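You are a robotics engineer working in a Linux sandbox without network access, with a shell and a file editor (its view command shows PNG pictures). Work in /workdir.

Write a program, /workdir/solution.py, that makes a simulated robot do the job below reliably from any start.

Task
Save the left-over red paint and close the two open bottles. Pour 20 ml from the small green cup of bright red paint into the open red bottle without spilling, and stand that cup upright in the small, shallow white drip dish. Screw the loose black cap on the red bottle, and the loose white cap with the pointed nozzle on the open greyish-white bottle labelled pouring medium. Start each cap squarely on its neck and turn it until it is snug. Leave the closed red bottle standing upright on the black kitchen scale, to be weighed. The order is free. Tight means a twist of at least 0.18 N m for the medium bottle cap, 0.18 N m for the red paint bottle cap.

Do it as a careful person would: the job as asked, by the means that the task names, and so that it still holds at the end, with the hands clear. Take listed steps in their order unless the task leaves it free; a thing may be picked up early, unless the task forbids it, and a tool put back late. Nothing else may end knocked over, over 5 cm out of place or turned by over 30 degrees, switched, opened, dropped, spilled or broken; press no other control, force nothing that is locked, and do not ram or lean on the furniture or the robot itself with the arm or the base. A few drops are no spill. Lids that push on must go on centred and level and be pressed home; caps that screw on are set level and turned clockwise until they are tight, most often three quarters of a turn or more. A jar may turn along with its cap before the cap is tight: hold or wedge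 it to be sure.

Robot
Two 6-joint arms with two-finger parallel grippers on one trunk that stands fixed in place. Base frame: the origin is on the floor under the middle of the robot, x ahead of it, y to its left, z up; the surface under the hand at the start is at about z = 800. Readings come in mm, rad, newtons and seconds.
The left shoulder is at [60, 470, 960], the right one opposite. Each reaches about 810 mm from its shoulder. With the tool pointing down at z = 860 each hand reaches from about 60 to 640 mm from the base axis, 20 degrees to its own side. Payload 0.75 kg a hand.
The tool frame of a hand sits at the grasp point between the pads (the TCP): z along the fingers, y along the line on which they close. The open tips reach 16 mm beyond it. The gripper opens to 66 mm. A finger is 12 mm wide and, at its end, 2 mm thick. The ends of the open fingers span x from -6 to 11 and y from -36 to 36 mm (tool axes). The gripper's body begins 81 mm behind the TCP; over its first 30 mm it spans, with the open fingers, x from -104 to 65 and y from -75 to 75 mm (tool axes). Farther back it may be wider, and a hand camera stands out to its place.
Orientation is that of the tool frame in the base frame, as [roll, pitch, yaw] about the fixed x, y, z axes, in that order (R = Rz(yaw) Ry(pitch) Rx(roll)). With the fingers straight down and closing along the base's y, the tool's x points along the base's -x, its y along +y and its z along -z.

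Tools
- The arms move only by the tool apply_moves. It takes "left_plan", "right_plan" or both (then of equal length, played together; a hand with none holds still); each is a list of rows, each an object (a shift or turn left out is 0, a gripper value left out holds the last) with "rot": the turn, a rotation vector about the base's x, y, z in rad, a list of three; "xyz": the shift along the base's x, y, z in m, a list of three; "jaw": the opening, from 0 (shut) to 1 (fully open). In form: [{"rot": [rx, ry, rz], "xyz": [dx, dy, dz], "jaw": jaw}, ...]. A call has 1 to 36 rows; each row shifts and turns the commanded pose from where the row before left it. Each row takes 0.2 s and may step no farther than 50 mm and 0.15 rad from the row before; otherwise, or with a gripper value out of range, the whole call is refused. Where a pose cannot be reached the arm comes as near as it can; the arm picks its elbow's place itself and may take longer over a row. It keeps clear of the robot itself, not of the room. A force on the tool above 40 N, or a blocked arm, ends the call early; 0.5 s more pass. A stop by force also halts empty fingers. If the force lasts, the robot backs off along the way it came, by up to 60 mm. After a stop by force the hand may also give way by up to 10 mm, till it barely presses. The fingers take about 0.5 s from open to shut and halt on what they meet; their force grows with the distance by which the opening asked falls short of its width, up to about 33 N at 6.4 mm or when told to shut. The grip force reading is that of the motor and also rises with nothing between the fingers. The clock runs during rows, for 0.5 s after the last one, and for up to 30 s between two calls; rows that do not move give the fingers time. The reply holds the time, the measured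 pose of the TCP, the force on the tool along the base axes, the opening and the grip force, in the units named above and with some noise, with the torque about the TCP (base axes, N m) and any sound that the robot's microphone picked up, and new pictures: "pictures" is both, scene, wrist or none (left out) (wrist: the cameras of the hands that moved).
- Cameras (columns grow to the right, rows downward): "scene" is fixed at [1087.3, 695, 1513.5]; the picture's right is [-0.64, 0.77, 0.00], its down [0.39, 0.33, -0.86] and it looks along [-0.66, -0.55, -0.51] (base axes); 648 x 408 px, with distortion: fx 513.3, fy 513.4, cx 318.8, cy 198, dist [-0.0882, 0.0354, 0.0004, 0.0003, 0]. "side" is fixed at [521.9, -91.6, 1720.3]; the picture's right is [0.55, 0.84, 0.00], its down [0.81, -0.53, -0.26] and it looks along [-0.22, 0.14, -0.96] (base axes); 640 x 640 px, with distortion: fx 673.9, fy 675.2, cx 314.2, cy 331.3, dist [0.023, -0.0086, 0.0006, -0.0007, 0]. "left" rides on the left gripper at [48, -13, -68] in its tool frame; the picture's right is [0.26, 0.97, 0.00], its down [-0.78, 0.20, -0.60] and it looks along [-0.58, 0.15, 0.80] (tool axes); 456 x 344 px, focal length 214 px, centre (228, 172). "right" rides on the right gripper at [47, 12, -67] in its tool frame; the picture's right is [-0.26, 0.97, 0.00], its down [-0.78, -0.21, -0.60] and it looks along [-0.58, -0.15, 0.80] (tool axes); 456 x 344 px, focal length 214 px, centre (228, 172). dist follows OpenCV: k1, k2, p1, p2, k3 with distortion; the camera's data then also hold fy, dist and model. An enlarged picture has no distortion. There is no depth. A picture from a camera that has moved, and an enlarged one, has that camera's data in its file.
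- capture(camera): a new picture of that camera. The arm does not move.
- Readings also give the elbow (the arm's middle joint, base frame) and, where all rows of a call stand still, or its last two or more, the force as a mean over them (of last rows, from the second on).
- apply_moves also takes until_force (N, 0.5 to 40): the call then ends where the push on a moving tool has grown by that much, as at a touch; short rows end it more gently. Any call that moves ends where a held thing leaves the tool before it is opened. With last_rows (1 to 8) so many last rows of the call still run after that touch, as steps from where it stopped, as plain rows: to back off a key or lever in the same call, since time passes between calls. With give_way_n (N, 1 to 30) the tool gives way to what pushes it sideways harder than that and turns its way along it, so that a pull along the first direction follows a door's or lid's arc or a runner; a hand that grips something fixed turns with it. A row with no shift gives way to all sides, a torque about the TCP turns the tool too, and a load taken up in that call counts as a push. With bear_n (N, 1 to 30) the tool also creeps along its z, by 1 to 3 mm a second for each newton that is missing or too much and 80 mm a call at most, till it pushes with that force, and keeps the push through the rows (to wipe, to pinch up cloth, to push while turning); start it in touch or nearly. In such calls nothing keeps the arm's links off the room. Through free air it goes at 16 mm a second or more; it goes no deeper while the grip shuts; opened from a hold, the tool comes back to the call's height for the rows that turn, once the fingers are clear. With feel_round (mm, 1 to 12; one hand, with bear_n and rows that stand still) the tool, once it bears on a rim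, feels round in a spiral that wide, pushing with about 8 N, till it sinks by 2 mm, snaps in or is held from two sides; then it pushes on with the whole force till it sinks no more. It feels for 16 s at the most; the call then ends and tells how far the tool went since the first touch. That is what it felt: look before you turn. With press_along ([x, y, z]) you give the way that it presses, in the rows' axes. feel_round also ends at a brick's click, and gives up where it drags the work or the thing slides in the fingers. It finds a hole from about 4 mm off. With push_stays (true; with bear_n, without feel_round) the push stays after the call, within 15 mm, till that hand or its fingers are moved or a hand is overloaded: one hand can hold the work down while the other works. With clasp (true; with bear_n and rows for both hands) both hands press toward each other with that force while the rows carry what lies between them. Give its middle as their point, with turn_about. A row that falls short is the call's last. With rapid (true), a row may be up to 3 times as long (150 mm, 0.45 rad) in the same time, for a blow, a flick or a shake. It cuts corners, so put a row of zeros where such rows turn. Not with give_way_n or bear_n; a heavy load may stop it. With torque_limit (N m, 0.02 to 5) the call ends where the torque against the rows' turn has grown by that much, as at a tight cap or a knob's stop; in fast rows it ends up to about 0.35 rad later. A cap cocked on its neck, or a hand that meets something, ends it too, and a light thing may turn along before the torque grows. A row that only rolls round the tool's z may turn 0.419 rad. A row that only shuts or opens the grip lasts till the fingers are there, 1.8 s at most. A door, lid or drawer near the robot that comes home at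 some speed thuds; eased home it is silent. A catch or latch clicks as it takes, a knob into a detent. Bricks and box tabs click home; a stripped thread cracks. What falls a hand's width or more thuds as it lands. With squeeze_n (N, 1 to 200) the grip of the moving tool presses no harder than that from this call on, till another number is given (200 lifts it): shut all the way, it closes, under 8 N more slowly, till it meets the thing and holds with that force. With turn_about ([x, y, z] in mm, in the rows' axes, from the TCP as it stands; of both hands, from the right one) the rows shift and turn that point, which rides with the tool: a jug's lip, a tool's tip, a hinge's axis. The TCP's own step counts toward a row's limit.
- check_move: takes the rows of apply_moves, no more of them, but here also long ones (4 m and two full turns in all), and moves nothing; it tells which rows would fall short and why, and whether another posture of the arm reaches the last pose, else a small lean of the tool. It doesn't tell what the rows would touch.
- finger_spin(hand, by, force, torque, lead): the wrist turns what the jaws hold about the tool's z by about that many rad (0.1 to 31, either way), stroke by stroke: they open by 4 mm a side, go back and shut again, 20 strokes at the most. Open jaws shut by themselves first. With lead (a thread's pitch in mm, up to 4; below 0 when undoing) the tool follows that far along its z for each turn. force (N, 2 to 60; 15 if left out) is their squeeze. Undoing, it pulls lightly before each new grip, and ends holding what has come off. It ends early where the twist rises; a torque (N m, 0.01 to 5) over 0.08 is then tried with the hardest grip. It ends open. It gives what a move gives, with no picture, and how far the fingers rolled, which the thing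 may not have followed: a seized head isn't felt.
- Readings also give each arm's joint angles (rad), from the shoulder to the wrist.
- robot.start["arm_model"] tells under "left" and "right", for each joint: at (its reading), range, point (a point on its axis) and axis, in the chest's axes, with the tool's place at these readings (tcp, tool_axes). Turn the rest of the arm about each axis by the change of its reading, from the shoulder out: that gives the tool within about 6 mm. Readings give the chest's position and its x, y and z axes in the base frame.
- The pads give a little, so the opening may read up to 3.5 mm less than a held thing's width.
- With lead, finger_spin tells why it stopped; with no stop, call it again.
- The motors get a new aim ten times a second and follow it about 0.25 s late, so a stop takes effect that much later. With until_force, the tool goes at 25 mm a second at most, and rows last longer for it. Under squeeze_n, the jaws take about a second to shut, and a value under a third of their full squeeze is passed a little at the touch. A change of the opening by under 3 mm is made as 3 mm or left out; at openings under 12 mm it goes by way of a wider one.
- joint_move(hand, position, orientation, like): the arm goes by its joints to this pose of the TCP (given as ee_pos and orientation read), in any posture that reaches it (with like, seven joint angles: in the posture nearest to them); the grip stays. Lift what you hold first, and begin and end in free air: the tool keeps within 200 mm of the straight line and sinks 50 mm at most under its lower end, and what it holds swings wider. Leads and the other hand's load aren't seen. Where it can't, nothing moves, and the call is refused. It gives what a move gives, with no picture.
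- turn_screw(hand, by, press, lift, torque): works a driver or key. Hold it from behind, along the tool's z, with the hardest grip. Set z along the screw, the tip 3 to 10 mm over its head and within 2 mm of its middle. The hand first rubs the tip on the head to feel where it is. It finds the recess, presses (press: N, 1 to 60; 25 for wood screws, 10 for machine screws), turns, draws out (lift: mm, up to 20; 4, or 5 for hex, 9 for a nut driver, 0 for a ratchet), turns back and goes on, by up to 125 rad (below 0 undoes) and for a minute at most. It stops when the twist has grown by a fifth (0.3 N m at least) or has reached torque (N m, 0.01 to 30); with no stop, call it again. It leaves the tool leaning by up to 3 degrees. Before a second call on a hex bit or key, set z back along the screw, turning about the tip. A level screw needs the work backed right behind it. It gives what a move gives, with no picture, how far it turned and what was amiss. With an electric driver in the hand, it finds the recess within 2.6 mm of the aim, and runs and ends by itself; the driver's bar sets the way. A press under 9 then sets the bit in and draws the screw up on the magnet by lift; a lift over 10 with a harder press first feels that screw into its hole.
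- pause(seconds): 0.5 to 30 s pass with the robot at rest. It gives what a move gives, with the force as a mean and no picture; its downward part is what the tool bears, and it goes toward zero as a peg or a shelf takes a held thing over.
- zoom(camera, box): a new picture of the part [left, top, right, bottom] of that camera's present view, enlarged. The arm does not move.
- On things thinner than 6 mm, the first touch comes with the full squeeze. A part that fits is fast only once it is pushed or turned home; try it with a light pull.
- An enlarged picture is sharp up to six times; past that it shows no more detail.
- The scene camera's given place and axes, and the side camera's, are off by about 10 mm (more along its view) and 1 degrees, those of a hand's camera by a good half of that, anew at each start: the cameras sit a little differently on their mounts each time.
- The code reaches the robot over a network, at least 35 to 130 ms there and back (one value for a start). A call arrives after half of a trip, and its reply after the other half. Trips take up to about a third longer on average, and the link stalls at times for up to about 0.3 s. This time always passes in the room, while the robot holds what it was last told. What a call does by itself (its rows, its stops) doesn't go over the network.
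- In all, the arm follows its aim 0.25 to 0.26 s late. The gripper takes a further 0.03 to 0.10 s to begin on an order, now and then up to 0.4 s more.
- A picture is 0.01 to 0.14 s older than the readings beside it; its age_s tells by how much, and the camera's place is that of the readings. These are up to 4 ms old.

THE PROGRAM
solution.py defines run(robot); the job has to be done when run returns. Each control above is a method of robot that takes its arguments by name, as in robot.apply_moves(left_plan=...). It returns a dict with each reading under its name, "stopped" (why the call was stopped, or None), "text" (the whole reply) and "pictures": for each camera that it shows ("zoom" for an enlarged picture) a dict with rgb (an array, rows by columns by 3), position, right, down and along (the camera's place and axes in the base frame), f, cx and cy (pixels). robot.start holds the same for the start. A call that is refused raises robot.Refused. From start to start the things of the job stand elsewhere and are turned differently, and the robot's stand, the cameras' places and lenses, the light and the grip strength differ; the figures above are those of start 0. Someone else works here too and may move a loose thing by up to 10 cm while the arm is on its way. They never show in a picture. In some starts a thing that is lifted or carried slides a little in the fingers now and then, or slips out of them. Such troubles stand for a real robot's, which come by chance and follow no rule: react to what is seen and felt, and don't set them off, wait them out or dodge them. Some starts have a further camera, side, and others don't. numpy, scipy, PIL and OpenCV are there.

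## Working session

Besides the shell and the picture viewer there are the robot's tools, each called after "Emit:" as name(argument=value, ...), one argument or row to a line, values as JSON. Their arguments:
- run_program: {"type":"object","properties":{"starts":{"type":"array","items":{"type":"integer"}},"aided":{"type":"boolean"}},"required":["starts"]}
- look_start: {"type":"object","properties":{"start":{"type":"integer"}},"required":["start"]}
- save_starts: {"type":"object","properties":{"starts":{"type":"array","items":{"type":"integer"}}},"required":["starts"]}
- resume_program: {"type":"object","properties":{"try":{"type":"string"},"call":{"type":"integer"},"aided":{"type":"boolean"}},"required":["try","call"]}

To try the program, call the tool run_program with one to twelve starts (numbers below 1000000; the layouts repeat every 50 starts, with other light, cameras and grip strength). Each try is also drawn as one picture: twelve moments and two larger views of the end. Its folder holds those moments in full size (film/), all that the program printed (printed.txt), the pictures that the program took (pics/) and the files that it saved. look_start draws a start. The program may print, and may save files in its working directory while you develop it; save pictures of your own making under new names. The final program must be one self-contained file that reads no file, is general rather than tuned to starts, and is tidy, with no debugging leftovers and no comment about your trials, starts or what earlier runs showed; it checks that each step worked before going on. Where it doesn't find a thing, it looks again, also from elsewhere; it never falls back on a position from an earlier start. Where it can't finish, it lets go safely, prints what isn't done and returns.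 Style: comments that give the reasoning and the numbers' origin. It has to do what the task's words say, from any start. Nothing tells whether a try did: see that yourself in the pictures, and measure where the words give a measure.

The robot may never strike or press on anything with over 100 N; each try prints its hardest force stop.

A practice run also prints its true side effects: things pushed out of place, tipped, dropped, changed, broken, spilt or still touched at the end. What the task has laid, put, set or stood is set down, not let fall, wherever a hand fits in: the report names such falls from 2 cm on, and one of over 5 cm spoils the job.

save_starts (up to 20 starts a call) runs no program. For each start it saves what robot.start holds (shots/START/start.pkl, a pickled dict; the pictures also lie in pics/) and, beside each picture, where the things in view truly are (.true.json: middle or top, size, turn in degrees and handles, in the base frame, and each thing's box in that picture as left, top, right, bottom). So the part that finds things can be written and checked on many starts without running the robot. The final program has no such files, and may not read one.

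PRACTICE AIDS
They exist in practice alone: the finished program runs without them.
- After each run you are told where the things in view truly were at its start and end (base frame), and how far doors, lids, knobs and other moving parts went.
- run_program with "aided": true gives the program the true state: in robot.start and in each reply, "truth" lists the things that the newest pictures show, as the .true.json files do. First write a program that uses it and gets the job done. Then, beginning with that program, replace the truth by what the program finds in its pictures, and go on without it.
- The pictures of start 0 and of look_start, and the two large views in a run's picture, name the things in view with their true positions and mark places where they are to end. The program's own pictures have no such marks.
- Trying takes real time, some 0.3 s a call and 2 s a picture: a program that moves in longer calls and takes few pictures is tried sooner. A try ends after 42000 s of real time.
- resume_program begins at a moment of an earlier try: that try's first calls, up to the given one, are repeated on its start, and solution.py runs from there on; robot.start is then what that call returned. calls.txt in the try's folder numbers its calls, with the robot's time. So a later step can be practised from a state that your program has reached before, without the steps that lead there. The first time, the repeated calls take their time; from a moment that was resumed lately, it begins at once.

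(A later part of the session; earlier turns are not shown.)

```bash
cd /workdir/dev/src; cat 60_find.py 65_scale.py
```

```text
# ---------------------------------------------------------------- finding things

def edge_field(view):
    """Edge strengths (0 to 1) as vectors at twice the edges' angles, so that clutter cancels out."""
    if not hasattr(view, "edges"):
        scale = view.f / max(view.pose.p[2] - TABLE_Z, 150)  # pixels a mm, roughly
        blur = max(0.7, 0.6 * scale)
        tones = np.log(cv2.GaussianBlur(view.rgb.astype(np.float32), None, blur) + 20)
        gy, gx = np.gradient(tones * (2.5 * blur / np.sqrt(3)), axis=(0, 1))
        xx, yy, xy = (gx * gx).sum(2), (gy * gy).sum(2), (gx * gy).sum(2)
        step = np.sqrt(xx + yy) + 1e-4
        field = np.stack([xx - yy, 2 * xy], -1) / (step * (step + 0.06))[..., None]
        view.edges = cv2.GaussianBlur(field.astype(np.float32), None, scale)
    return view.edges


def edge_scores(shape, pose, shifts, views, hidden=None):
    """For each shift of a shape, how well the pictures' edges run along its outline, and how much
    of the outline is in sight (1 for each picture that shows all of it)."""
    total, sight = np.zeros(len(shifts)), np.zeros(len(shifts))
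    for view in views:
        if not view.inside(view.pixels(pose.at(shape.mesh[[0, -1], ::18]) + shifts[::37, None, None])).any():
            continue
        points, vectors = shape.outline(pose.inverse().at(view.pose.p))
        points, vectors = (a[::len(a) // 60 + 1] for a in (pose.at(points), vectors @ pose.R.T))
        tangent = view.pixels(points + vectors) - view.pixels(points)
        weight, angle = norm(tangent) / norm(tangent).sum(), 2 * np.arctan2(tangent[:, 1], tangent[:, 0])
        if hidden:
            weight[hidden(points, view)] = 0
        pixels = view.pixels(points + shifts[:, None])
        inside = view.inside(pixels)
        along = -(sample(edge_field(view), pixels) * np.c_[np.cos(angle), np.sin(angle)]).sum(-1)
        total += along * inside @ weight
        sight += inside @ weight
    return total, sight


def tone_share(thing, pose, views, hidden):
    """The share of a thing's visible part that has one of its kinds of colour."""
    points = pose.at((thing.shape.mesh[::len(thing.shape.mesh) // 10 + 1, ::6] * [0.75, 0.75, 0.9]).reshape(-1, 3))
    hits = []
    for view in views:
        seen = points[~hidden(points, view)]
        if len(seen):
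            rgb = sample(view.rgb, view.pixels(seen)) / view.white + 0.02
            r, g, b = rgb.T
            # The red paint has five times as much red as green or blue, the pink ones about twice.
            kinds = {"red": r > 2.8 * np.maximum(g, b), "green": (g > 1.25 * r) & (g > b), "dark": rgb.max(1) < 0.45,
                     "pale": (rgb.mean(1) > 0.45) & (rgb.min(1) > 0.75 * rgb.max(1))}
            hits += list(np.any([kinds[tone] for tone in thing.tones], 0))
    return np.mean(hits) if hits else 0.0


# The part of the table that the hands can reach, as two corners.
REACH = (200, -500), (800, 500)


class World:
    """Where the things are, kept up to date from pictures."""

    # Likeness runs from about 0.25 to 0.7 for a thing that is there. The best match among all the
    # clutter stays under 0.22, and that at any one empty place under 0.17. Between the black fingers,
    # and before the robot's dark trunk, far less of an outline shows.
    FOUND, STILL_THERE, HELD = 0.24, 0.19, 0.09
    # The cup's white rim scores over 0.5 when its spout is placed rightly, and 0.41 at most otherwise.
    CUP = 0.45

    def __init__(self, eyes):
        self.eyes = eyes
        self.things = {thing.name: thing for thing in job_things()}
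        self.scale, self.cup, self.dish = map(self.things.get, ("scale", "cup", "dish"))

    def others(self, *but):
        return [thing for thing in self.things.values() if thing not in but and thing.pose is not None]

    def hider(self, thing):
        def hidden(points, view):
            eye, out = view.pose.p, ~view.inside(view.pixels(points))
            for body in view.postures + self.others(thing, self.scale):
                if not out.all():
                    out[~out] = body.hides(points[~out], eye)
            return out
        return hidden

    def on_surface(self, places, thing=None):
        """The places, put at the height of the table, the scale or, for the cup, the dish's floor."""
        scale, dish, places = self.scale, self.dish, np.array(places, float)
        places[..., 2] = TABLE_Z + scale.shape.height - 1
        above = scale.pose is not None and scale.shape.depth(scale.pose.inverse().at(places)) > 0
        places[..., 2] = TABLE_Z + scale.shape.height * above
        if thing is self.cup and dish.pose:
            places[..., 2] += DISH_FLOOR * (norm((places - dish.pose.p)[..., :2]) < 7)
        return places

    def stood(self, thing):
        """A thing's pose, set upright on what is under it."""
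        return Pose(self.on_surface(thing.pose.p, thing), rot_z(bearing(thing.pose.R[:, 0])))

    def cup_off_dish(self):
        return norm((self.cup.pose.p - self.dish.pose.p)[:2]) if self.dish.pose and not self.cup.carrier else np.inf

    def cup_in_dish(self):
        """The dish leaves the cup 4 mm of play; a cup that rests on its rim is farther off, or leans."""
        return self.cup_off_dish() < 7 and self.cup.upright

    def clutter(self):
        """The other cups, the canvas and the tools begin some 10 cm beyond the scale. They aren't told
        apart: all there counts as taken up to a cup's height, save round the things of the job."""
        if not self.scale.pose:
            return np.zeros((0, 3))
        x, y = np.meshgrid(self.scale.pose.p[0] + np.arange(220, 400, 25), np.arange(-500, 500, 25))
        points = np.stack([x, y, 0 * x + TABLE_Z + 55], -1).reshape(-1, 3)
        standing = [thing.rest.p for thing in self.others()]
        return points[norm((points[:, None] - standing)[..., :2]).min(1) > 80]

    def likeness(self, thing, pose, views):
        """How much the pictures look as if the thing had that pose, and how much of it is in sight."""
        hidden = self.hider(thing)
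        (total,), (sight,) = edge_scores(thing.shape, pose, np.zeros((1, 3)), views, hidden)
        return total / (sight + 0.3) * min(1, tone_share(thing, pose, views, hidden) / 0.7), sight

    def search(self, thing, views, low, high):
        """Looks for a standing thing between two corners; says whether it was found."""
        steps = np.arange(-48.0, 49, 4)
        shifts = np.stack(np.meshgrid(steps, steps, [0], indexing="ij"), -1).reshape(-1, 3)
        known, thing.pose = thing.pose, None
        # The scale's outline only matches within a few degrees; most likely it stands square.
        for yaws in [[0], np.radians(np.arange(-87, 90, 6))][:1 + (thing is self.scale)]:
            peaks = []
            for x, y, yaw in product(np.arange(low[0] + 50, high[0], 100), np.arange(low[1] + 50, high[1], 100), yaws):
                middle = np.array([x, y, TABLE_Z])
                places = self.on_surface(middle + shifts, thing)
                total, sight = edge_scores(thing.shape, Pose(middle, rot_z(yaw)), places - middle, views)
                score = (total / (sight + 1)).reshape(len(steps), -1)
                peaks += [(score.flat[k], Pose(places[k], rot_z(yaw)))
                          for k in np.flatnonzero(score == maximum_filter(score, 9))]
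            poses = [pose for _, pose in sorted(peaks, key=lambda peak: -peak[0])[:12] if self.room_for(thing, pose)]
            poses = sorted(poses, key=lambda pose: -self.likeness(thing, pose, views)[0])[:2]
            if thing.round and known:
                poses = [Pose(pose.p, known.R) for pose in poses]
            poses = [self.fit(thing, pose, views) for pose in poses]
            scores = [self.likeness(thing, pose, views)[0] for pose in poses]
            if max(scores, default=0) > self.FOUND:
                thing.pose = poses[np.argmax(scores)]
                return True
        thing.pose = known
        return False

    def room_for(self, thing, pose):
        """Two things can't stand in one place, save the cup in the dish and whatever is on the scale."""
        return all(norm((pose.p - other.pose.p)[:2]) > 0.6 * (thing.shape.radius + other.shape.radius)
                   for other in self.others(thing, self.scale)
                   if {thing, other} != {self.cup, self.dish} and thing is not self.scale)

    def fit(self, thing, guess, views):
        """The pose of a standing thing, refined by up to 6 mm."""
        def fitted(pose, spread):
            return fit_outline(thing.shape, pose, views, spread, self.hider(thing))[0]

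        def likeness(pose):
            return self.likeness(thing, pose, views)[0]
        give = bool(thing.carrier)  # a hand that holds it on the table may still make it lean
        spread = [3, 3, 0.7 * give, 0.01 * give, 0.01 * give, 0 if thing.round else 6 / thing.shape.radius]
        best = fitted(guess, spread)
        if thing is self.cup and likeness(best) < 1.15 * self.CUP:
            # Its spout may point elsewhere; or one edge of its foot is on the dish's rim, 7 mm higher.
            ways = np.radians(range(0, 360, 40))
            best = max((fitted(best * Pose([0, 0, 0], rot_z(way)), spread) for way in ways), key=likeness)
            leans = (guess * Pose(UP * 4 - 5 * heading(way), turn(0.2 * heading(way + np.pi / 2))) for way in ways)
            leaning = max((fitted(lean, [3, 3, 1.5, 0.05, 0.05, 0.1]) for lean in leans), key=likeness)
            best = leaning if likeness(leaning) > 1.15 * likeness(best) else best
        return best

    def find_all(self, views, look_closer):
        """Finds every thing that isn't where it was. look_closer() gives pictures from elsewhere."""
        def found():
            return (thing.pose and self.likeness(thing, thing.pose, views)[0] > self.FOUND
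                    or self.search(thing, views, *REACH))
        for thing in self.things.values():
            if self.in_the_open(thing) and not found():
                views = views + look_closer()
                if not found():
                    raise Trouble(f"the {thing.name} is not seen standing anywhere in reach")

    def in_the_open(self, thing):
        """Not in a hand, not screwed on a bottle, and not covered by the cup."""
        return not (thing.carrier or thing.joined or thing is self.dish and self.cup_off_dish() < 20)

    @staticmethod
    def differ(a, b):
        """Whether two poses are so far apart that a plan made for one doesn't hold for the other."""
        return norm(a.p - b.p) > 10 or norm(a.minus(b)[3:]) > 0.2

    def refresh(self, arm, needed=None):
        """Checks with a hand's camera and the fixed ones that nothing has been moved, and follows what
        has. Says whether anything had."""
        views = [self.eyes.look(arm)] + [self.eyes.take(name) for name in self.eyes.fixed]
        moved = False
        for thing in filter(self.in_the_open, self.things.values()):
            before = thing.pose
            likeness, sight = self.likeness(thing, before, views)
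            if sight > 0.5 and likeness < self.FOUND:
                if self.search(thing, views, before.p - 150, before.p + 150):
                    moved |= self.differ(thing.pose, before)
                elif thing is needed and likeness < self.STILL_THERE:
                    raise Trouble(f"the {thing.name} is no longer where it was")
        return moved

    def close_ups(self, thing, arms):
        middle, radius = thing.pose.at(UP * thing.shape.height / 2), np.hypot(thing.shape.height / 2, thing.shape.radius)
        cameras = [arm.name for arm in arms] + list(self.eyes.fixed)
        return [view for view in (self.eyes.close_up(name, middle, radius + 12) for name in cameras) if view]

    def measure(self, thing, *arms):
        """Refines a standing thing's pose from close-ups. Says whether that changed it much."""
        views, before = self.close_ups(thing, arms), thing.pose
        pose = self.fit(thing, self.stood(thing), views)
        if self.likeness(thing, pose, views)[0] < (self.CUP if thing is self.cup else self.STILL_THERE):
            raise Trouble(f"the {thing.name} is not seen standing where it should")
        thing.pose = pose
        return self.differ(pose, before)

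    def measure_held(self, thing, *arms):
        """Refines how a thing lies in the fingers: nearly as gripped, or slid down and turned between
        them. Says whether that changed its pose much."""
        views, guess, hidden = self.close_ups(thing, arms), thing.pose, self.hider(thing)
        tool, twist = thing.carrier.pose, 0 if thing.round else 1
        across, slid = unit(np.cross(tool.R[:, 1], guess.axis)), []
        shifts = np.array([a * across + b * guess.axis for a in np.arange(-8, 9, 2) for b in np.arange(-6, 7, 1.5)])
        # Each step of the turn moves the thing's far end by 3.5 mm, about what the outline can be off and still score.
        for drop, angle in product((0, 12, 24), np.arange(-8, 9) * 3.5 / max(thing.shape.height, 45)):
            pose = guess.shifted(-drop * guess.axis).turned_about(tool.at(PAD), turn(tool.R[:, 1] * angle))
            total, sight = edge_scores(thing.shape, pose, shifts, views, hidden)
            score = total / (sight + 0.3)
            slid.append((-score.max(), pose.shifted(shifts[score.argmax()])))
        near = fit_outline(thing.shape, guess, views, [1.2, 1.2, 1.2, 0.025, 0.025, 0.025 * twist], hidden)[0]
        far = fit_outline(thing.shape, cheapest(slid)[1], views, [1.5, 1.5, 1.5, 0.04, 0.04, 0.1 * twist], hidden)[0]
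        likeness = [self.likeness(thing, each, views)[0] for each in (near, far)]
        if max(likeness) < self.HELD:
            raise Trouble(f"the {thing.name} is not seen between the fingers")
        thing.pose = far if likeness[1] > 1.15 * likeness[0] else near
        return self.differ(thing.pose, guess)




# ---------------------------------------------------------------- the scale's display

# Places on the scale, from the middle of its foot; the display (60 x 24 mm) is at the robot's end.
DISPLAY, PAN = np.array([-88.0, 0, 18]), np.array([18.0, 0, 18])

# The display's figures 0 to 9, each 11 x 14.4 mm, as ink (0 to 9) in 7 x 9 cells.
FIGURES = """
    0389840 0168500 0489840 0489850 0004870 1888882 0279840 4888885 0589850 0489840
    1873692 2879500 3963792 3973693 0018880 2952221 1884692 2444594 2961594 2973792
    3940294 2329500 2410493 2310394 0076780 2940000 3930110 0000770 3940394 4930295
    4930196 0029500 0001782 0014781 0481780 3978860 5947740 0004920 1784781 4930296
    4930196 0029500 0017940 0039840 1830780 3863694 5974793 0018600 0587861 1985896
    4930196 0029500 0288300 0001495 6833883 0000197 5930295 0059200 4930296 0266396
    2950394 0029500 1882000 4620196 7888998 3510296 3930295 0088000 5920197 1310394
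    0785881 2459743 5976663 3985794 0000780 3975793 1884792 0197000 3973694 1985881
    0168720 3766674 4777774 0378740 0000560 0378730 0268730 0174000 0378740 0378620"""


def read_display(view, scale):
    """The grams that a picture shows on the scale with that pose, or None. With the bottle on it they
    have three figures; asking for all three keeps a partly hidden number from being misread."""
    def standard(cells):
        return unit(cells - cells.mean(-1, keepdims=True) + 1e-6)
    # The display and its surroundings, 5 values a mm and upright as seen from the robot.
    right, down = np.meshgrid(np.arange(-34, 34, 0.2), np.arange(-18, 16, 0.2))
    pixels = view.pixels(scale.at(np.stack([-down, -right, 0 * right], -1) + DISPLAY))
    grey = sample(view.rgb.astype(np.float32).mean(2), pixels)
    # Ink is what is darker than its surroundings and under 5 mm wide, which holds under a glare too.
    ink = cv2.morphologyEx(cv2.GaussianBlur(grey, None, 1.5), cv2.MORPH_BLACKHAT, np.ones((25, 25)))
    cells = cv2.blur(ink, (8, 8))
    figures = np.array([list(word) for word in FIGURES.split()], float).reshape(9, 10, 7).swapaxes(0, 1)
    figures = standard(figures.reshape(10, 63))
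    shifts = np.array(list(product(np.arange(-4.8, 5, 0.4), repeat=2)))  # for the errors of the poses
    grid = np.stack(np.meshgrid((np.arange(7) + 0.5) * 11 / 7, (np.arange(9) + 0.5) * 1.6), -1).reshape(63, 2)
    corners = np.array([(7.4 + 11 * k, 6.8) for k in range(3)])  # the number and its "g" are centred together
    match = standard(sample(cells, 5 * (shifts[:, None, None] + corners[:, None] + grid))) @ figures.T
    best = match[match.max(2).sum(1).argmax()]
    second, first = np.sort(best)[:, -2:].T
    if first.min() < 0.82 or (first - second).min() < 0.02:  # the right figure scores over 0.9 in a sharp picture
        return None
    return int(best.argmax(1) @ [100, 10, 1])
```

```bash
cd /workdir/dev/src; cat 70_plan.py
```

```text
# ---------------------------------------------------------------- planning

# Things travel this high above what they stand on: more than the arm sags on its way, and so low
# that a thing which slips has no real fall.
HOVER = 20.0
AROUND = np.radians(np.arange(0, 360, 20))
TILTS = (0, 0.3, -0.3, 0.6, -0.6, 0.9, -0.9)
# In the tool's frame: where a thing's axis goes, a little toward the pads' middle, and the fingertips' corners.
PAD, TIPS = np.array([1, 0, 9.0]), np.array([[-3, 0, 16], [8.5, 0, 16]])
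# The plate that the arms stand on ends at x = 170 and z = 830, and the robot keeps up to 10 mm off it.
PLATE_X, PLATE_Z = 180, 840
STROKE = 2.7  # the wrist rolls this far (rad) to either side of its middle; its stops are at 3.0

# A way to have a hand at a thing: the thing's pose, the tool's in the thing's frame, and the joint
# angles with the hand drawn back from it.
Stance = namedtuple("Stance", "cost arm pose grip joints")
# Where a bottle is capped (None: where it stands) and by which arms; fetch(pose) gives a stance at
# the cap that keeps clear of the bottle and its holder.
WorkPlace = namedtuple("WorkPlace", "cost place holder turner fetch")


def by_cost(options):
    return sorted(filter(None, options), key=lambda option: option[0])


def cheapest(options):
    return next(iter(by_cost(options)), None)


def grip_pose(height, azimuth, tilt):
    """The tool's pose in a thing's frame: the pads on its axis, the fingers' lowest corner at that height."""
    R = tool_axes(azimuth, tilt)
    return Pose(UP * (height - ((TIPS - PAD) @ R[2]).min()) - R @ PAD, R)


def drawn_back(thing, grip):
    """The grip, moved back along the fingers till their tips are 20 mm above or beside the thing."""
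    above = (thing.shape.height + 20 - grip.at(TIPS)[:, 2].min()) / max(-grip.axis[2], 0.01)
    beside = (thing.shape.radius + 32) / max(norm(grip.axis[:2]), 0.01)
    return grip.shifted(-grip.axis * max(40, min(above, beside)))


def strain(q):
    """A cost for a rolled forearm, a nearly straight wrist and a wrist near the end of its roll."""
    return 0.5 * abs(q[3]) + 3 * max(0, 0.4 - abs(q[4])) + 0.1 * abs(q[5]) + 2 * max(0, abs(q[5]) - 2.6)


def change(q, like):
    """A cost for turning the wrist's joints, and for bending the wrist over to the other side."""
    return 0.15 * abs(q - like)[3:].sum() + 2 * (q[4] * like[4] < 0)


class Room:
    """What an arm must keep clear of: the table, the robot, the things (but for some) and more points."""

    def __init__(self, world, arm, but=(), more=()):
        self.arm, self.kin = arm, arm.kin
        arms = [other.posture.points() for other in world.eyes.arms.values() if other is not arm]
        things = [thing.pose.at(thing.shape.skin) for thing in world.others(*but)]
        self.cloud = np.concatenate([*things, *arms, *more, world.clutter()])

    def clearance(self, q, gap, load=None, grip=None):
        if any(abs(q - barred)[:5].max() < 0.1 for barred in self.arm.barred):
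            return 0
        posture = Posture(self.kin, q, gap)
        x, _, z = posture.tool.at(Posture.SKIN).T
        least = min(np.min(posture.distances(self.cloud)), z.min() - TABLE_Z, np.maximum(x - PLATE_X, z - PLATE_Z).min())
        if load:
            least = min(least, -load.shape.depth((grip * posture.tool.inverse()).at(self.cloud)).max())
        return least

    def inward(self, pose):
        return -heading(bearing(pose.p - self.kin.shoulder))

    def stance(self, thing, pose, grip):
        """Rates a grip on a thing at a pose, with the ways in and up; None if it won't do."""
        tool, back = pose * grip, pose * drawn_back(thing, grip)
        poses = [back, tool.shifted((back.p - tool.p) / 2), tool, tool.shifted(UP * (HOVER + 10))]
        path = self.kin.trace(poses, slack=10)
        if path is None or Posture(self.kin, path[2], OPEN).distances(pose.at(thing.shape.skin))[1].min() < 8:
            return None
        clear = min(self.clearance(q, OPEN) for q in path)
        if clear < 7:
            return None
        stretched = self.kin.inverse(poses[3], slack=30) is None
        cost = strain(path[2]) + 0.6 * norm(grip.axis[:2]) + 0.5 * stretched + 4 * max(0, 1 - clear / 30) ** 2
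        return Stance(cost, self.arm, pose, grip, path[0])

    def grips(self, thing, pose, tilts=TILTS, height=None):
        """All stances at a standing thing, the best first. The cup's wall is only parallel across its
        spout, and up to half a radian on from there, away from the deeper of its two dents."""
        azimuths = (bearing(pose.R.T @ (pose.p - self.kin.shoulder)) + AROUND if thing.round
                    else np.add.outer([0, np.pi], [0, -0.25, -0.5]).ravel())
        return by_cost(self.stance(thing, pose, grip_pose(height or thing.grip, azimuth, tilt))
                       for azimuth, tilt in product(azimuths, tilts))

    def puts(self, thing, grip, like, place, yaws=AROUND):
        """All stances that stand a gripped thing at a place, coming from joint angles like; the best first."""
        stances = filter(None, (self.stance(thing, Pose(place, rot_z(yaw)), grip) for yaw in yaws))
        return by_cost(stance._replace(cost=stance.cost + change(stance.joints, like)) for stance in stances)

    def route(self, goal):
        """Joint angles by which the empty hand swings to a goal: straight, or rising at either end."""
        def raised(q):
            tool = self.kin.forward(q)
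            for up, back in ((80, 0), (0, 70), (80, 70), (170, 0), (170, 70), (170, 140), (260, 70), (260, 160)):
                yield self.kin.inverse(tool.shifted(UP * up + self.inward(tool) * back), q)

        def clear(a, b):
            steps = int(abs(b - a) @ [25, 25, 20, 8, 10, 6]) + 2  # about every 20 mm
            return min(min(self.clearance(q, gap), self.kin.forward(q).p[2] - TABLE_Z - 20)
                       for q in np.linspace(a, b, steps))
        start, gap = self.arm.joints, self.arm.gap
        wanted = min(25, clear(start, start) - 3, clear(goal, goal) - 3)
        ends = [[(q, clear(end, q)) for q in [end, *raised(end)] if q is not None] for end in (start, goal)]
        best = min(5, wanted - 1), None
        for (a, out), (b, into) in sorted(product(*ends), key=lambda o: norm(o[0][0] - start) + norm(o[1][0] - goal)):
            least = min(out, into) if min(out, into) <= best[0] else min(out, into, clear(a, b))
            if least > best[0]:
                best = least, [q for q in (a, b) if q is not start and q is not goal] + [goal]
                if least >= wanted:
                    break
        if best[1] is None:
            raise Trouble(f"the {self.arm.name} hand has no free way")
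        return best[1]

    def carry(self, thing, grip, start, like, goal):
        """Tool poses by which a gripped thing goes upright and as low as it can, from the tool's pose
        start with joint angles like these, to its own pose goal; or None."""
        def clear(path):
            return min(self.clearance(q, OPEN - 12, thing, grip) for q in path)

        def raised(pose, top):
            """Near the end of its reach the arm can only rise by drawing in."""
            poses = [pose.shifted(UP * (top - pose.p[2]) + self.inward(pose) * back) for back in (0, 40, 80, 120)]
            return next((pose for pose in poses if self.kin.inverse(pose, like, 5) is not None), poses[0])
        goal = goal * grip
        first, last = self.kin.inverse(start, like), self.kin.inverse(goal, like)
        if first is None or last is None:
            return None
        aside, wanted = np.cross(UP, heading(bearing(goal.p - start.p))), min(20, clear([first, last]) - 3)
        best = min(3, wanted - 1), None
        for lift, detour in sorted(product((0, 30, 60, 110, 170), (0, 50, -50, 100, -100, 150, -150)),
                                   key=lambda way: way[0] + 0.4 * abs(way[1])):
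            up, over = (raised(end, max(start.p[2], goal.p[2]) + lift) for end in (start, goal))
            middle = self.arm.between(up, over, 0.5).shifted(aside * detour)
            # Where the short way round would cross the wrist's stop, the thing is turned the long way.
            halfway = self.kin.inverse(middle, like)
            round_about = halfway is None or abs(halfway[5] - (first[5] + last[5]) / 2) > np.pi / 2
            corners = [start, up, *[Pose(middle.p, rot_z(np.pi * round_about) @ middle.R)] * bool(detour or round_about),
                       over, goal]
            legs, path = [(a, b) for a, b in zip(corners, corners[1:]) if norm(b.minus(a)) > 0.01], [first]
            for a, b in legs:
                leg = path and self.arm.straight(a, b, 75, path[-1])
                path = leg and path + leg
            if path and clear(path) > best[0]:
                best = clear(path), [b for _, b in legs]
                if best[0] > wanted:
                    break
        return best[1]

    def delivery(self, thing, grip, start, like, place, yaws=AROUND):
        """The best stance for standing a gripped thing at a place that also has a way to it; or None."""
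        for stance in self.puts(thing, grip, like, place, yaws)[:4]:
            if self.carry(thing, grip, start, like, stance.pose.shifted(UP * HOVER)) is not None:
                return stance
        return None


class Pouring:
    """How the cup is held to the bottle. Tipped toward its spout, the paint creeps out at the dents
    beside it; so it goes over the round side of the rim."""

    LIP = np.array([-27.9, 0, 53.6])
    # What the cup holds (ml) up to its lip at a tilt (degrees): its cone's volume, less 13 % for the wall.
    TILT = np.array([20, 28, 36, 40, 44, 48, 52, 56, 60, 64, 68, 72, 76, 80, 84])
    HOLDS = 0.87 * np.array([75.6, 67, 57.5, 52.2, 46.4, 39.9, 33.3, 27, 21.3, 16.1, 11.5, 7.6, 4.2, 1.6, 0])

    def __init__(self, bottle, azimuth):
        self.bottle, self.azimuth = bottle, azimuth

    def cup(self, degrees):
        """The cup's pose at a tilt. The paint clings to the wall and drops some 10 mm behind the lip,
        so the lip goes 8 mm past the mouth's middle, as low as leaves the wall 4 mm off the neck.
        Nearly upright, the cup can't get that far and keeps back."""
        shape, tilt = self.bottle.shape, np.radians(degrees)
        cos, sin = np.cos(tilt + 0.096), np.sin(tilt + 0.096)  # of the wall, which flares by 5 in 52
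        gap = 4 + 4 * max(0, 1 - tilt / 0.5)
        radii, below = shape.radii[-18:, 0], shape.height - shape.heights[-18:]
        high = np.clip((gap + (radii[-2] + 8) * cos) / sin, 8, 28)
        across = min(8, (((high + below) * sin - gap) / max(cos, 0.01) - radii).min())
        R = rot_z(self.azimuth) @ rot_y(tilt) @ rot_z(np.pi)
        lip = self.bottle.pose.at(UP * shape.height) + heading(self.azimuth) * across + UP * high
        return Pose(lip - R @ self.LIP, R)

    def ready(self):
        """Where the cup arrives and leaves: a little back from the bottle."""
        return self.cup(0).shifted(UP * 10 - heading(self.azimuth) * 20)

    def tilt_for(self, degrees, ml):
        """The tilt at which ml more have run out than at the given one."""
        return np.interp(ml - np.interp(degrees, self.TILT, self.HOLDS), -self.HOLDS, self.TILT)


class Planner:
    """Chooses hands, grips and places."""

    def __init__(self, world):
        self.world = world
        self.scale, self.cup, self.red, self.dish = map(world.things.get, ("scale", "cup", "red bottle", "dish"))
        # The strip beside the scale, as far as the things stand, is free table; its edge is 4 cm farther out.
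        y = [thing.pose.p[1] for thing in world.others()]
        self.strip = self.scale.pose.p[0] + np.arange(-105, 100, 20), np.arange(min(y) - 20, max(y), 20)

    def free_arms(self):
        return [arm for arm in self.world.eyes.arms.values() if not arm.load]

    def spots(self, thing):
        """Free places for a thing on the strip; near and roomy ones first."""
        return self.free(thing, np.array([(x, y, TABLE_Z) for x, y in product(*self.strip)]), thing.pose.p, 20)

    def free(self, thing, places, near, margin):
        """Those of the places that leave a margin (mm) round the thing, by their nearness and room."""
        cloud = Room(self.world, thing.carrier or self.free_arms()[0], [thing]).cloud
        cloud = cloud[cloud[:, 2] < TABLE_Z + 250]
        room = norm(places[:, None, :2] - cloud[:, :2]).min(1) - thing.shape.radius
        order = np.argsort(norm(places - near) + 3 * np.maximum(0, 3 * margin - room))
        return [place for place in places[order[room[order] > margin]] if self.world.on_surface(place)[2] == TABLE_Z]

    def transfer(self, thing, pose, place, yaws=AROUND):
        """The best stance in which to take a thing at a pose, so as to stand it at a place."""
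        options = []
        for arm in self.free_arms():
            room, costs = Room(self.world, arm, [thing]), [np.inf]
            for pick in room.grips(thing, pose):
                puts = pick.cost < min(costs) and room.puts(thing, pick.grip, pick.joints, place, yaws)
                if puts:
                    costs.append(pick.cost + puts[0].cost)
                    options.append((costs[-1], room, pick))
        for cost, room, pick in by_cost(options)[:6]:
            if room.delivery(thing, pick.grip, pose.shifted(UP * HOVER) * pick.grip, pick.joints, place, yaws):
                return pick._replace(cost=cost)
        return None

    def stopover(self, thing, plan):
        """A place on the table, and a choice of turns, to which a thing can be brought and from which
        plan(pose) has a way, also if it ends up a little off; or None."""
        options = []
        for place in self.spots(thing)[::3][:20]:
            for yaw in [bearing(thing.pose.R[:, 0])] if thing.round else AROUND[::3]:
                onward = plan(Pose(place, rot_z(yaw)))
                yaws = AROUND if thing.round else [yaw]
                there = onward and self.transfer(thing, thing.pose, place, yaws)
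                if there:
                    options.append((onward.cost + there.cost, place, yaws))
            if len(options) > 3:
                break
        return cheapest(options)[1:] if options else None

    def out_of_the_way(self, thing):
        """The bottle that stands nearest to a thing, and a place well away from it; or None."""
        bottles = [(norm(other.pose.p - thing.pose.p), other) for other in self.world.others(thing)
                   if other.shape.height > 100 and not other.carrier]
        if bottles and cheapest(bottles)[0] < 200:
            bottle = cheapest(bottles)[1]
            for place in [place for place in self.spots(bottle) if norm(place - thing.pose.p) > 200][:30:3]:
                if self.transfer(bottle, bottle.pose, place):
                    return bottle, place
        return None

    def pouring(self, room, grip, start, like):
        """For a grip on the cup, the best direction to pour in: (cost, pouring, joint angles), or None."""
        options = []
        for azimuth in AROUND:
            pouring = Pouring(self.red, azimuth)
            cups = [pouring.ready()] + [pouring.cup(degrees) for degrees in range(0, 85, 12)]
            path = room.kin.trace([cup * grip for cup in cups], slack=15)
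            clear = min(room.clearance(q, 50) for q in path) if path else 0
            if clear > 8:
                cost = (max(strain(q) for q in path[3:]) + 0.3 * abs(np.diff(path, axis=0))[:, 3].sum()
                        + change(path[0], like) + 3 * max(0, 1 - clear / 20) ** 2 + 2 * (path[0][4] * path[-1][4] < 0))
                options.append((cost, pouring, path))
        return next((option for option in by_cost(options)[:3]
                     if room.carry(self.cup, grip, start, like, option[1].ready()) is not None), None)

    def pour_grip(self, pose):
        """The best stance at the cup for pouring; better if it also reaches the dish."""
        options = []
        for arm in self.free_arms():
            room = Room(self.world, arm, [self.cup])
            for pick in room.grips(self.cup, pose):
                if options and pick.cost > cheapest(options).cost:
                    break
                pour = self.pouring(room, pick.grip, pose.shifted(UP * HOVER) * pick.grip, pick.joints)
                if pour:
                    puts = room.puts(self.cup, pick.grip, pour[2][0], self.dish.pose.p)
                    options.append(pick._replace(cost=pick.cost + pour[0] + min([4] + [put.cost for put in puts])))
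        return cheapest(options)

    def lookouts(self, arm, pourer, path):
        """Joint angles at which a hand's camera sees the scale's display while the other pours, each
        from another direction than those before, since a lamp may be mirrored in it."""
        postures = [Posture(pourer.kin, q, 50) for q in path]
        room = Room(self.world, arm, more=[posture.points() for posture in postures])
        corners = self.scale.pose.at(DISPLAY + np.array(list(product((-16, 16), (-36, 0, 36), [0]))))
        middle, lens, tried = corners.mean(0), self.world.eyes.lens[arm.name], []
        for distance, z, swing, tilt in product((200, 260, 320, 380), (1050, 1120), (0, 0.35, -0.35), (0.3, 0.6, 0.9)):
            azimuth = bearing(middle - arm.kin.shoulder) + swing
            place = middle - heading(azimuth) * distance + UP * (z - middle[2])
            q = arm.kin.inverse(Pose(place, tool_axes(azimuth, tilt)), slack=15)
            if q is None or strain(q) > 1 or room.clearance(q, OPEN) < 50:
                continue
            lens.pose = arm.kin.forward(q) * arm.cal.seat()
            eye, screens = lens.pose.p, postures + [Posture(arm.kin, q, 60), *self.world.others(self.scale, self.cup)]
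            if (lens.inside(lens.pixels(corners), 25).all() and all(unit(eye - middle) @ old < 0.97 for old in tried)
                    and not any(screen.hides(corners, eye).any() for screen in screens)):
                tried.append(unit(eye - middle))
                yield q

    def side_hold(self, arm, bottle, pose):
        """A grip on the bottle's body from the side: nearly level, so that the other hand can turn
        above it, and so high that the camera clears the table."""
        return cheapest(Room(self.world, arm, [bottle]).grips(bottle, pose, [1.48], 76))

    def cap_grip(self, arm, cap, but, more, pose):
        """A cap is turned about the tool's axis, so it has to be taken from straight above."""
        return cheapest(Room(self.world, arm, [cap, *but], more).grips(cap, pose, [0]))

    @staticmethod
    def on_neck(arm, cap, foot):
        """The upright tool's pose on a cap with its foot there, the wrist wound back for a full stroke."""
        return Pose(foot + UP * grip_pose(cap.grip, 0, 0).p[2], tool_axes(bearing(foot - arm.kin.shoulder), 0, -STROKE))

    def work_places(self, bottle, cap):
        """For either way of sharing the work, the best place at which one hand can hold the bottle while
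        the other turns the cap; best where the bottle stands, and where the cap can be fetched as it lies."""
        best, arms = [], self.free_arms()
        places = [bottle.pose.p] * int(bottle.pose.p[2] < TABLE_Z + 5) + self.spots(bottle)
        for holder, turner in (arms, arms[::-1]):
            around, options = Room(self.world, turner, [bottle, cap]), []
            for place in places:
                pose = Pose(place, bottle.pose.R)
                top = self.on_neck(turner, cap, pose.at(UP * bottle.shape.height))
                path = turner.kin.trace([top.shifted(UP * (cap.shape.height + 5)), top.shifted(UP * -14)], slack=8)
                hold = path and len(options) < 30 and self.side_hold(holder, bottle, pose)
                if not hold or min(around.clearance(path[1] + turner.roll(angle), 50) for angle in range(6)) < 20:
                    continue
                holding = Posture(holder.kin, holder.kin.inverse(pose * hold.grip, hold.joints), 60)
                fetch = partial(self.cap_grip, turner, cap, [bottle], [pose.at(bottle.shape.skin), holding.points()])
                pick, moved = cap.pose and fetch(cap.pose), norm(place - bottle.pose.p)
                cost = hold.cost + (pick.cost if pick else 3) + moved / 300 + 2 * (moved > 0)
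                options.append(WorkPlace(cost, place if moved else None, holder, turner, fetch))
            # A bottle that can't get there in one move goes by way of another place.
            best.append(next((work for work in by_cost(options)[:6]
                              if work.place is None or self.transfer(bottle, bottle.pose, work.place)),
                             options and cheapest(options)._replace(cost=cheapest(options).cost + 3)))
        if not any(best):
            raise Trouble(f"there is no room to work on the {bottle.name}")
        return by_cost(best)
```

```bash
cd /workdir/dev/src; cat 80_job.py
```

```text
# ---------------------------------------------------------------- handling things

class Hands:
    """Takes, carries and sets down things, and checks each of these steps."""

    def __init__(self, robot):
        self.link = Link(robot)
        self.arms = {name: Arm(self.link, name) for name in ("left", "right")}
        self.eyes = Eyes(self.link, self.arms)
        self.world = World(self.eyes)
        self.planner = None

    def travel(self, arm, goal):
        for q in Room(self.world, arm).route(goal):
            arm.swing(q)

    def park(self, arm):
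        if abs(arm.parking - arm.joints).max() > 0.15:
            self.travel(arm, arm.parking)
            arm.reset(arm.parking)

    def look_closer(self):
        """Pictures from the free hands, high over the table."""
        views = []
        for arm in self.arms.values():
            if not arm.load:
                for q in survey_joints(arm):
                    self.travel(arm, q)
                    views.append(self.eyes.look(arm))
                self.park(arm)
        return views

    def look_around(self):
        """The first time, this calibrates the cameras and the arms."""
        self.world.find_all(self.eyes.overview() if self.eyes.ready else self.eyes.survey(), self.look_closer)
        self.planner = self.planner or Planner(self.world)

    def make_reachable(self, thing, *plans):
        """For a thing at which no plan(pose) has a stance: brings it elsewhere, or a bottle out of its way."""
        for plan in plans:
            stopover = self.planner.stopover(thing, plan)
            if stopover:
                return self.bring(thing, *stopover, direct=True)
        move = self.planner.out_of_the_way(thing)
        if not move:
            raise Trouble(f"no hand can get at the {thing.name} as it stands")
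        self.bring(*move, direct=True)

    def grasp(self, thing, plan, squeeze=None):
        """Closes a hand on a thing in the stance that plan(pose) chooses, and returns that arm."""
        for _ in range(5):
            stance = plan(thing.pose)
            for arm in self.planner.free_arms():
                if not stance or arm is not stance.arm:
                    self.park(arm)
            if not stance:
                self.make_reachable(thing, plan)
                continue
            arm, back = stance.arm, drawn_back(thing, stance.grip)
            arm.jaws(OPEN)
            self.travel(arm, stance.joints)
            arm.settle(thing.pose * back, within=3)
            if self.world.refresh(arm, thing) or self.world.measure(thing, arm):
                continue
            # The fingertips are lined up just before they pass the thing, and again at the grip.
            arm.go(thing.pose * back.shifted(back.axis * 15), 50, within=1, height=2)
            arm.go(thing.pose * stance.grip, 50, within=1, height=1.2)
            arm.load, thing.home = thing, thing.home or thing.pose
            arm.jaws(0, squeeze or thing.squeeze)
            # The pads give up to 3.5 mm, and a paper cup some more.
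            width = 2 * np.interp(stance.grip.at(PAD)[2], thing.shape.heights, thing.shape.radii.mean(1))
            if not -8 < arm.gap - width < 4:
                raise Trouble(f"the fingers closed to {arm.gap:.0f} mm on the {thing.name}, which is {width:.0f} mm wide")
            # Closing has drawn the thing, or the soft arm, to the middle between the fingers.
            thing.carrier, thing.held, thing.width = arm, arm.pose.inverse() * thing.pose, arm.gap
            thing.held.p[1] -= thing.held.at(UP * stance.grip.at(PAD)[2])[1]
            return arm
        raise Trouble(f"the {thing.name} can't be gripped")

    def take(self, thing, plan):
        arm = self.grasp(thing, plan)
        arm.go(arm.pose.shifted(UP * HOVER), 40, within=3)
        self.check_hold(arm)
        return arm

    @staticmethod
    def check_hold(arm):
        if arm.gap < arm.load.width - 6:
            raise Trouble(f"the {arm.load.name} has slipped out of the fingers")

    def carry(self, arm, goal):
        thing = arm.load
        way = Room(self.world, arm, [thing]).carry(thing, thing.held.inverse(), arm.pose, arm.joints, goal)
        if way is None:
            raise Trouble(f"there is no free way for the {thing.name}")
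        for pose in way:
            arm.go(pose, 90, within=4)
            self.check_hold(arm)

    def delivery(self, arm, place, yaws=AROUND):
        thing = arm.load
        return Room(self.world, arm, [thing]).delivery(thing, thing.held.inverse(), arm.pose, arm.joints, place, yaws)

    def put(self, arm, place, yaws=AROUND, support=None):
        """Stands the carried thing at a place, which is in the support's frame if there is one."""
        def target():
            return support.pose.at(place) if support else place
        thing = arm.load
        for _ in range(6):
            stance = self.delivery(arm, target(), yaws)
            if not stance:
                raise Trouble(f"the {thing.name} can't be set down there as it is held")
            self.carry(arm, stance.pose.shifted(UP * HOVER))
            if self.world.refresh(arm, support) or self.world.measure_held(thing, arm):
                continue
            if support and support.round:
                self.world.measure(support, arm)
            goal, grip = Pose(target(), stance.pose.R), thing.held.inverse()
            # Lined up closely above the dish's rim; inside it only roughly, as a jerk could lift the cup out.
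            for height, within in ((13, 1), (5, 2.5)):
                arm.go(goal.shifted(UP * height) * grip, 25, within=within, height=2 * within, point=thing.held.p)
            for _ in range(3):
                arm.line(goal.shifted(-UP * 1.5) * grip, 15)
                if thing.pose.p[2] < goal.p[2] + 1:
                    break
            self.check_hold(arm)
            # What has met something on its way down stays high, or has turned between the fingers.
            self.world.measure_held(thing, arm)
            if thing.upright and thing.pose.p[2] < goal.p[2] + 4:
                return self.release(arm)
            arm.line(arm.pose.shifted(UP * HOVER), 30)
        raise Trouble(f"the {thing.name} doesn't come to stand where it should")

    def release(self, arm):
        """Opens the hand on a standing thing, draws it back and parks it."""
        thing = arm.load
        if thing.carrier is arm:
            thing.rest, thing.carrier = self.world.stood(thing), None
        arm.jaws(OPEN)
        arm.load = None
        back = thing.pose * drawn_back(thing, thing.pose.inverse() * arm.pose)
        # At the end of its reach the arm has to draw in as well.
        ways = [back.shifted(-inward * heading(bearing(back.p - arm.kin.shoulder))) for inward in (0, 8, 20)]
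        arm.line(next((way for way in ways if arm.straight(arm.pose, way, 60, arm.joints)), back), 60)
        self.park(arm)

    def bring(self, thing, place, yaws=AROUND, support=None, direct=False):
        """Moves a thing to a place, by way of another unless direct, and sees that it stands there."""
        def target():
            return support.pose.at(place) if support else place

        def plan(pose):
            stance = self.planner.transfer(thing, pose, target(), yaws)
            if direct and not stance:
                raise Trouble(f"no hand can move the {thing.name}")
            return stance
        if thing.carrier and not self.delivery(thing.carrier, target(), yaws):
            self.set_aside(thing.carrier)
        self.put(thing.carrier or self.take(thing, plan), place, yaws, support)
        self.world.measure(thing)

    def set_aside(self, arm):
        for place in self.planner.spots(arm.load)[::2]:
            if self.delivery(arm, place):
                return self.put(arm, place)
        raise Trouble(f"there is no room to set the {arm.load.name} down")

    def let_go(self):
        """Leaves both hands empty and parked, whatever they were doing; the higher hand goes first.
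        What is in the air is set down, not dropped."""
        for arm in sorted(self.arms.values(), key=lambda arm: -arm.pose.p[2]):
            thing = arm.load
            if (thing and thing.carrier is arm and arm.gap > thing.width - 6
                    and thing.pose.p[2] > self.world.on_surface(thing.pose.p, thing)[2] + 4):
                self.set_aside(arm)
            elif thing:
                self.release(arm)
            self.park(arm)


# ---------------------------------------------------------------- the job

ML = 20
DENSITY = 1.33  # g/ml, from weighing known volumes of this paint on the scale
TIGHT = 0.3  # N m: the 0.18 asked, and a margin for the running friction that the stop counts in
# A cap drops this far (mm) over its neck to the thread, and goes down by so much more till it is tight.
DROP, THREAD = 9.4, 4.0


class Job(Hands):
    def __init__(self, robot):
        super().__init__(robot)
        self.scale, self.cup, self.dish, self.red, self.medium = map(
            self.world.things.get, ("scale", "cup", "dish", "red bottle", "medium bottle"))
        self.caps = {self.red: self.world.things["black cap"], self.medium: self.world.things["white cap"]}
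        self.tare = None  # the scale's reading before any paint was poured
        self.tilted = 22  # how far the cup has been emptied (degrees); filled to 1 cm below its rim it runs at 24

    def steps(self):
        return [("find the things", self.look_around),
                ("pour 20 ml into the red bottle", self.pour),
                ("stand the cup in the dish", self.cup_to_dish),
                ("close the red bottle", partial(self.close, self.red)),
                ("stand the red bottle on the scale", self.red_to_scale),
                ("close the medium bottle", partial(self.close, self.medium)),
                ("put the medium bottle back", self.medium_home),
                ("see that all is still in place", self.last_look)]

    def red_to_scale(self):
        if norm(self.red.pose.p - self.scale.pose.at(PAN)) > 30:
            self.bring(self.red, PAN, support=self.scale)

    def cup_to_dish(self):
        if not self.world.cup_in_dish():
            self.bring(self.cup, UP * DISH_FLOOR, support=self.dish)
        if not self.world.cup_in_dish():
            raise Trouble("the cup doesn't stand squarely in the dish")

    def medium_home(self):
        """It was only moved to be worked on, so it goes back where it stood, facing as it did."""
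        home = self.medium.home
        off = self.medium.pose.minus(home)
        if norm(off[:3]) > 30 or norm(off[3:]) > 0.35:
            places = home.p + np.array(list(product((0, -15, 15), (0, -15, 15), [0])))
            for place in self.planner.free(self.medium, places, home.p, 8)[:1]:
                self.bring(self.medium, place, bearing(home.R[:, 0]) + np.array([0, -0.12, 0.12]))

    def last_look(self):
        self.look_around()
        self.cup_to_dish()
        self.red_to_scale()

    # -------- pouring

    def weigh(self, cameras):
        """The scale's reading or None, from the first of the cameras that shows it; that one moves to the front."""
        for name in list(cameras):
            view = self.eyes.close_up(name, self.scale.pose.at(DISPLAY), 45)
            grams = view and read_display(view, self.scale.pose)
            if grams is not None:
                cameras.sort(key=lambda camera: camera != name)
                return grams
        return None

    def tip(self, arm, pouring, start, end, rate):
        """Tilts the cup from start to end (degrees) at a rate (degrees a second)."""
        tilts = start + (end - start) * arm.eased(abs(end - start) / (0.2 * rate))
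        path = arm.kin.trace([pouring.cup(degrees) * self.cup.held.inverse() for degrees in tilts], arm.joints)
        if path is None:
            raise Trouble("the arm can't tilt the cup so far")
        arm.follow(path, rest=0)

    def pour(self):
        """The bottle stands on the scale, so that the scale tells how much has gone in."""
        def poured():
            for _ in range(3):
                grams = self.weigh(cameras)
                if grams is not None:
                    self.tare = grams if self.tare is None else self.tare
                    return (grams - self.tare) / DENSITY
            raise Trouble("no camera can read the scale")
        self.red_to_scale()
        arm = self.take(self.cup, self.planner.pour_grip)
        for _ in range(4):
            best = self.planner.pouring(Room(self.world, arm, [self.cup]), self.cup.held.inverse(), arm.pose, arm.joints)
            if not best:
                raise Trouble("the cup can't be brought to the bottle as it is held")
            _, pouring, path = best
            self.carry(arm, pouring.ready())
            if not self.world.refresh(arm, self.red):
                break
        if norm(self.red.pose.p - self.scale.pose.at(PAN)) > 50:
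            raise Trouble("the red bottle no longer stands on the scale's pan")
        watcher = self.planner.free_arms()[0]
        cameras = [watcher.name, *self.eyes.fixed]
        watcher.jaws(OPEN)
        for lookout in self.planner.lookouts(watcher, arm, path):
            self.travel(watcher, lookout)
            self.eyes.look(watcher)
            if self.weigh(cameras[:1]) is not None:
                break
        for doses in count():
            ml = poured()  # this reading is sure, since the cup is too far off to touch the bottle
            if ml > ML - 2:
                print(f"{ml:.1f} ml poured")
                return self.park(watcher)
            if doses == 3:
                raise Trouble(f"only {ml:.0f} ml have arrived in the bottle")
            self.world.measure(self.red, arm, watcher)
            self.world.measure_held(self.cup, arm, watcher)
            arm.go(pouring.cup(0) * self.cup.held.inverse(), 30, within=2)
            self.dose(arm, pouring, poured, ml)
            arm.line(pouring.ready() * self.cup.held.inverse(), 30)

    def dose(self, arm, pouring, poured, first):
        """Tilts in steps till paint runs; what has run out at that tilt then tells the tilt for the
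        rest. No step is under 6 degrees, because the thick paint stalls at the lip after smaller ones."""
        tilt, ml = 0, first
        self.tilted -= 4  # the cup may sit a little differently than the last time
        try:
            while ml < ML - 2:
                if self.tilted >= Pouring.TILT[-1]:
                    raise Trouble(f"the cup is empty after {ml:.0f} ml")
                self.tilted = max(self.tilted + 6, pouring.tilt_for(self.tilted, ML - ml) if ml > first + 1.5 else 0)
                self.tip(arm, pouring, tilt, self.tilted, 8)
                tilt = self.tilted
                arm.settle(pouring.cup(tilt) * self.cup.held.inverse(), 2, self.cup.held.at(Pouring.LIP), tries=2)
                self.check_hold(arm)
                readings = [poured()]
                while readings[-1] < ML - 0.5 and (len(readings) < 3 or readings[-1] > readings[-3] + 0.5):
                    self.link.call("pause", seconds=0.7)
                    readings.append(poured())
                ml = max(readings[-2:])
        finally:
            # Tilted back a little, the cup stays over the mouth till the last drops have fallen.
            self.tip(arm, pouring, tilt, max(tilt - 15, 0), 20)
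            self.link.call("pause", seconds=3)
            self.tip(arm, pouring, max(tilt - 15, 0), 0, 12)

    # -------- closing

    def close(self, bottle):
        """One hand holds the bottle on the table, since it would turn along, and the other screws."""
        cap = self.caps[bottle]
        for _ in range(4):
            works = self.planner.work_places(bottle, cap)
            _, place, holder, turner, fetch = works[0]
            if cap.joined or fetch(cap.pose):
                break
            self.make_reachable(cap, *[work.fetch for work in works])
        if place is not None:
            self.bring(bottle, place)
        self.grasp(bottle, partial(self.planner.side_hold, holder, bottle), 28)
        holder.line(holder.pose.shifted(-UP * 3), 15)  # the soft arm would let the bottle float
        if cap.joined:
            self.over_cap(bottle, cap, turner)
        else:
            self.take(cap, partial(self.planner.cap_grip, turner, cap, [], []))
            self.start_cap(bottle, cap, turner)
        self.tighten(bottle, cap, turner)
        self.release(turner)
        self.release(holder)
        self.world.measure(bottle)

    def start_cap(self, bottle, cap, turner):
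        """Sets the cap squarely on the neck and gives it half a turn; from then on it is part of the bottle."""
        def sunk():
            return (bottle.pose.at(UP * bottle.shape.height) - cap.pose.p)[2]
        for _ in range(3):
            # The hand stops short, where its camera still sees the mouth beyond the cap.
            top = self.planner.on_neck(turner, cap, bottle.pose.at(UP * bottle.shape.height))
            self.carry(turner, top.shifted(UP * 25 - top.R[:, 0] * 25) * cap.held)
            self.eyes.look(turner)
            self.world.measure_held(cap, turner)
            if cap.held.axis @ -UP < np.cos(0.08) or norm(cap.held.p[:2]) > 4:
                raise Trouble(f"the {cap.name} sits askew in the fingers")
            self.world.measure(bottle, turner)
            top = top.shifted(bottle.pose.at(UP * bottle.shape.height) - (top * cap.held).p)
            for height in (12, 4):
                turner.go(top.shifted(UP * height), 25, within=0.9, height=2.5, point=cap.held.p, tries=3)
            turner.line(top.shifted(-UP * 3), 10)
            self.check_hold(turner)
            turner.jaws(0)
            turner.bear(6)
            if sunk() < DROP - 4:  # with under a millimetre of play, it often catches on the rim
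                turner.bear(6, feel_round=4)
            if sunk() > DROP - 4:
                # A cap that is on straight runs freely for well over half a turn; a cocked one jams.
                start = turner.rolled
                if not self.screw(turner, 2.5):
                    bottle.put_on(cap, bottle.shape.height - DROP - THREAD)
                    turner.load = bottle
                    return
                turner.bear(2, start - turner.rolled - 0.1)
            turner.relax()
            turner.line(top.shifted(UP * 20), 20)
        raise Trouble(f"the {cap.name} won't go on squarely")

    def over_cap(self, bottle, cap, turner):
        """Brings the open hand round a cap that is already on its neck."""
        top = self.planner.on_neck(turner, cap, bottle.pose.at(UP * (bottle.shape.height - cap.shape.height + 2)))
        above = turner.kin.inverse(top.shifted(UP * (cap.shape.height + 10)))
        if above is None:
            raise Trouble(f"the {cap.name} is out of reach")
        turner.jaws(OPEN)
        self.travel(turner, above)
        turner.load = bottle
        turner.go(top, 40, height=1.5)

    @staticmethod
    def screw(turner, angle):
        """Turns a cap clockwise under a light push, which follows the thread down; says whether its
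        twist reached TIGHT."""
        stopped = turner.bear(5, angle, torque_limit=TIGHT)
        if stopped and "torque grew" not in stopped:
            raise Trouble(f"the {turner.name} arm was {stopped}")
        return bool(stopped)

    def tighten(self, bottle, cap, turner):
        """Turns stroke by stroke. A cap that binds in the fingers can feign a stop, so each stop is tried
        with a fresh grip and a slow stroke; as that begins without twist, it also feels all of it."""
        stopped = False
        for _ in range(7):
            turner.jaws(0)
            if abs(turner.gap - 2 * cap.shape.radius) > 4:
                raise Trouble(f"the fingers don't hold the {cap.name}")
            start, trial = turner.rolled, stopped
            stopped = self.screw(turner, 1.8 if trial else min(3.5, STROKE - start))
            if trial and stopped and turner.rolled < start + 0.3:  # the wrist and the pads give less than that
                return
            turner.relax()
            turner.jaws(2 * cap.shape.radius + 14)
            turner.play([turner.command - turner.roll(STROKE + turner.rolled)])
            # The fingertips must stay above the cap's edge, or they would grip the bottle's shoulder.
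            foot = bottle.pose.at(UP * (bottle.shape.height - cap.shape.height + 1))
            turner.settle(self.planner.on_neck(turner, cap, foot), within=2.5)
        raise Trouble(f"the {cap.name} turns and turns without getting tight")


def run(robot):
    """Whatever goes wrong in a step, the robot sets down what it holds, looks at everything anew and
    takes the step up from how things stand then; after five such tries in a row it gives up."""
    job = Job(robot)
    steps, failures = job.steps(), 0
    while steps and failures < 5:
        name, step = steps[0]
        try:
            if failures:
                job.let_go()
                job.look_around()
            step()
            steps, failures = steps[1:], 0
        except Exception as trouble:
            print(f"Trying to {name}: {trouble}")
            failures += 1
    if steps:
        try:
            job.let_go()
        except Exception as trouble:
            print(f"Keeping hold rather than dropping anything: {trouble}")
        print("Not done: " + "; ".join(name for name, _ in steps))
```

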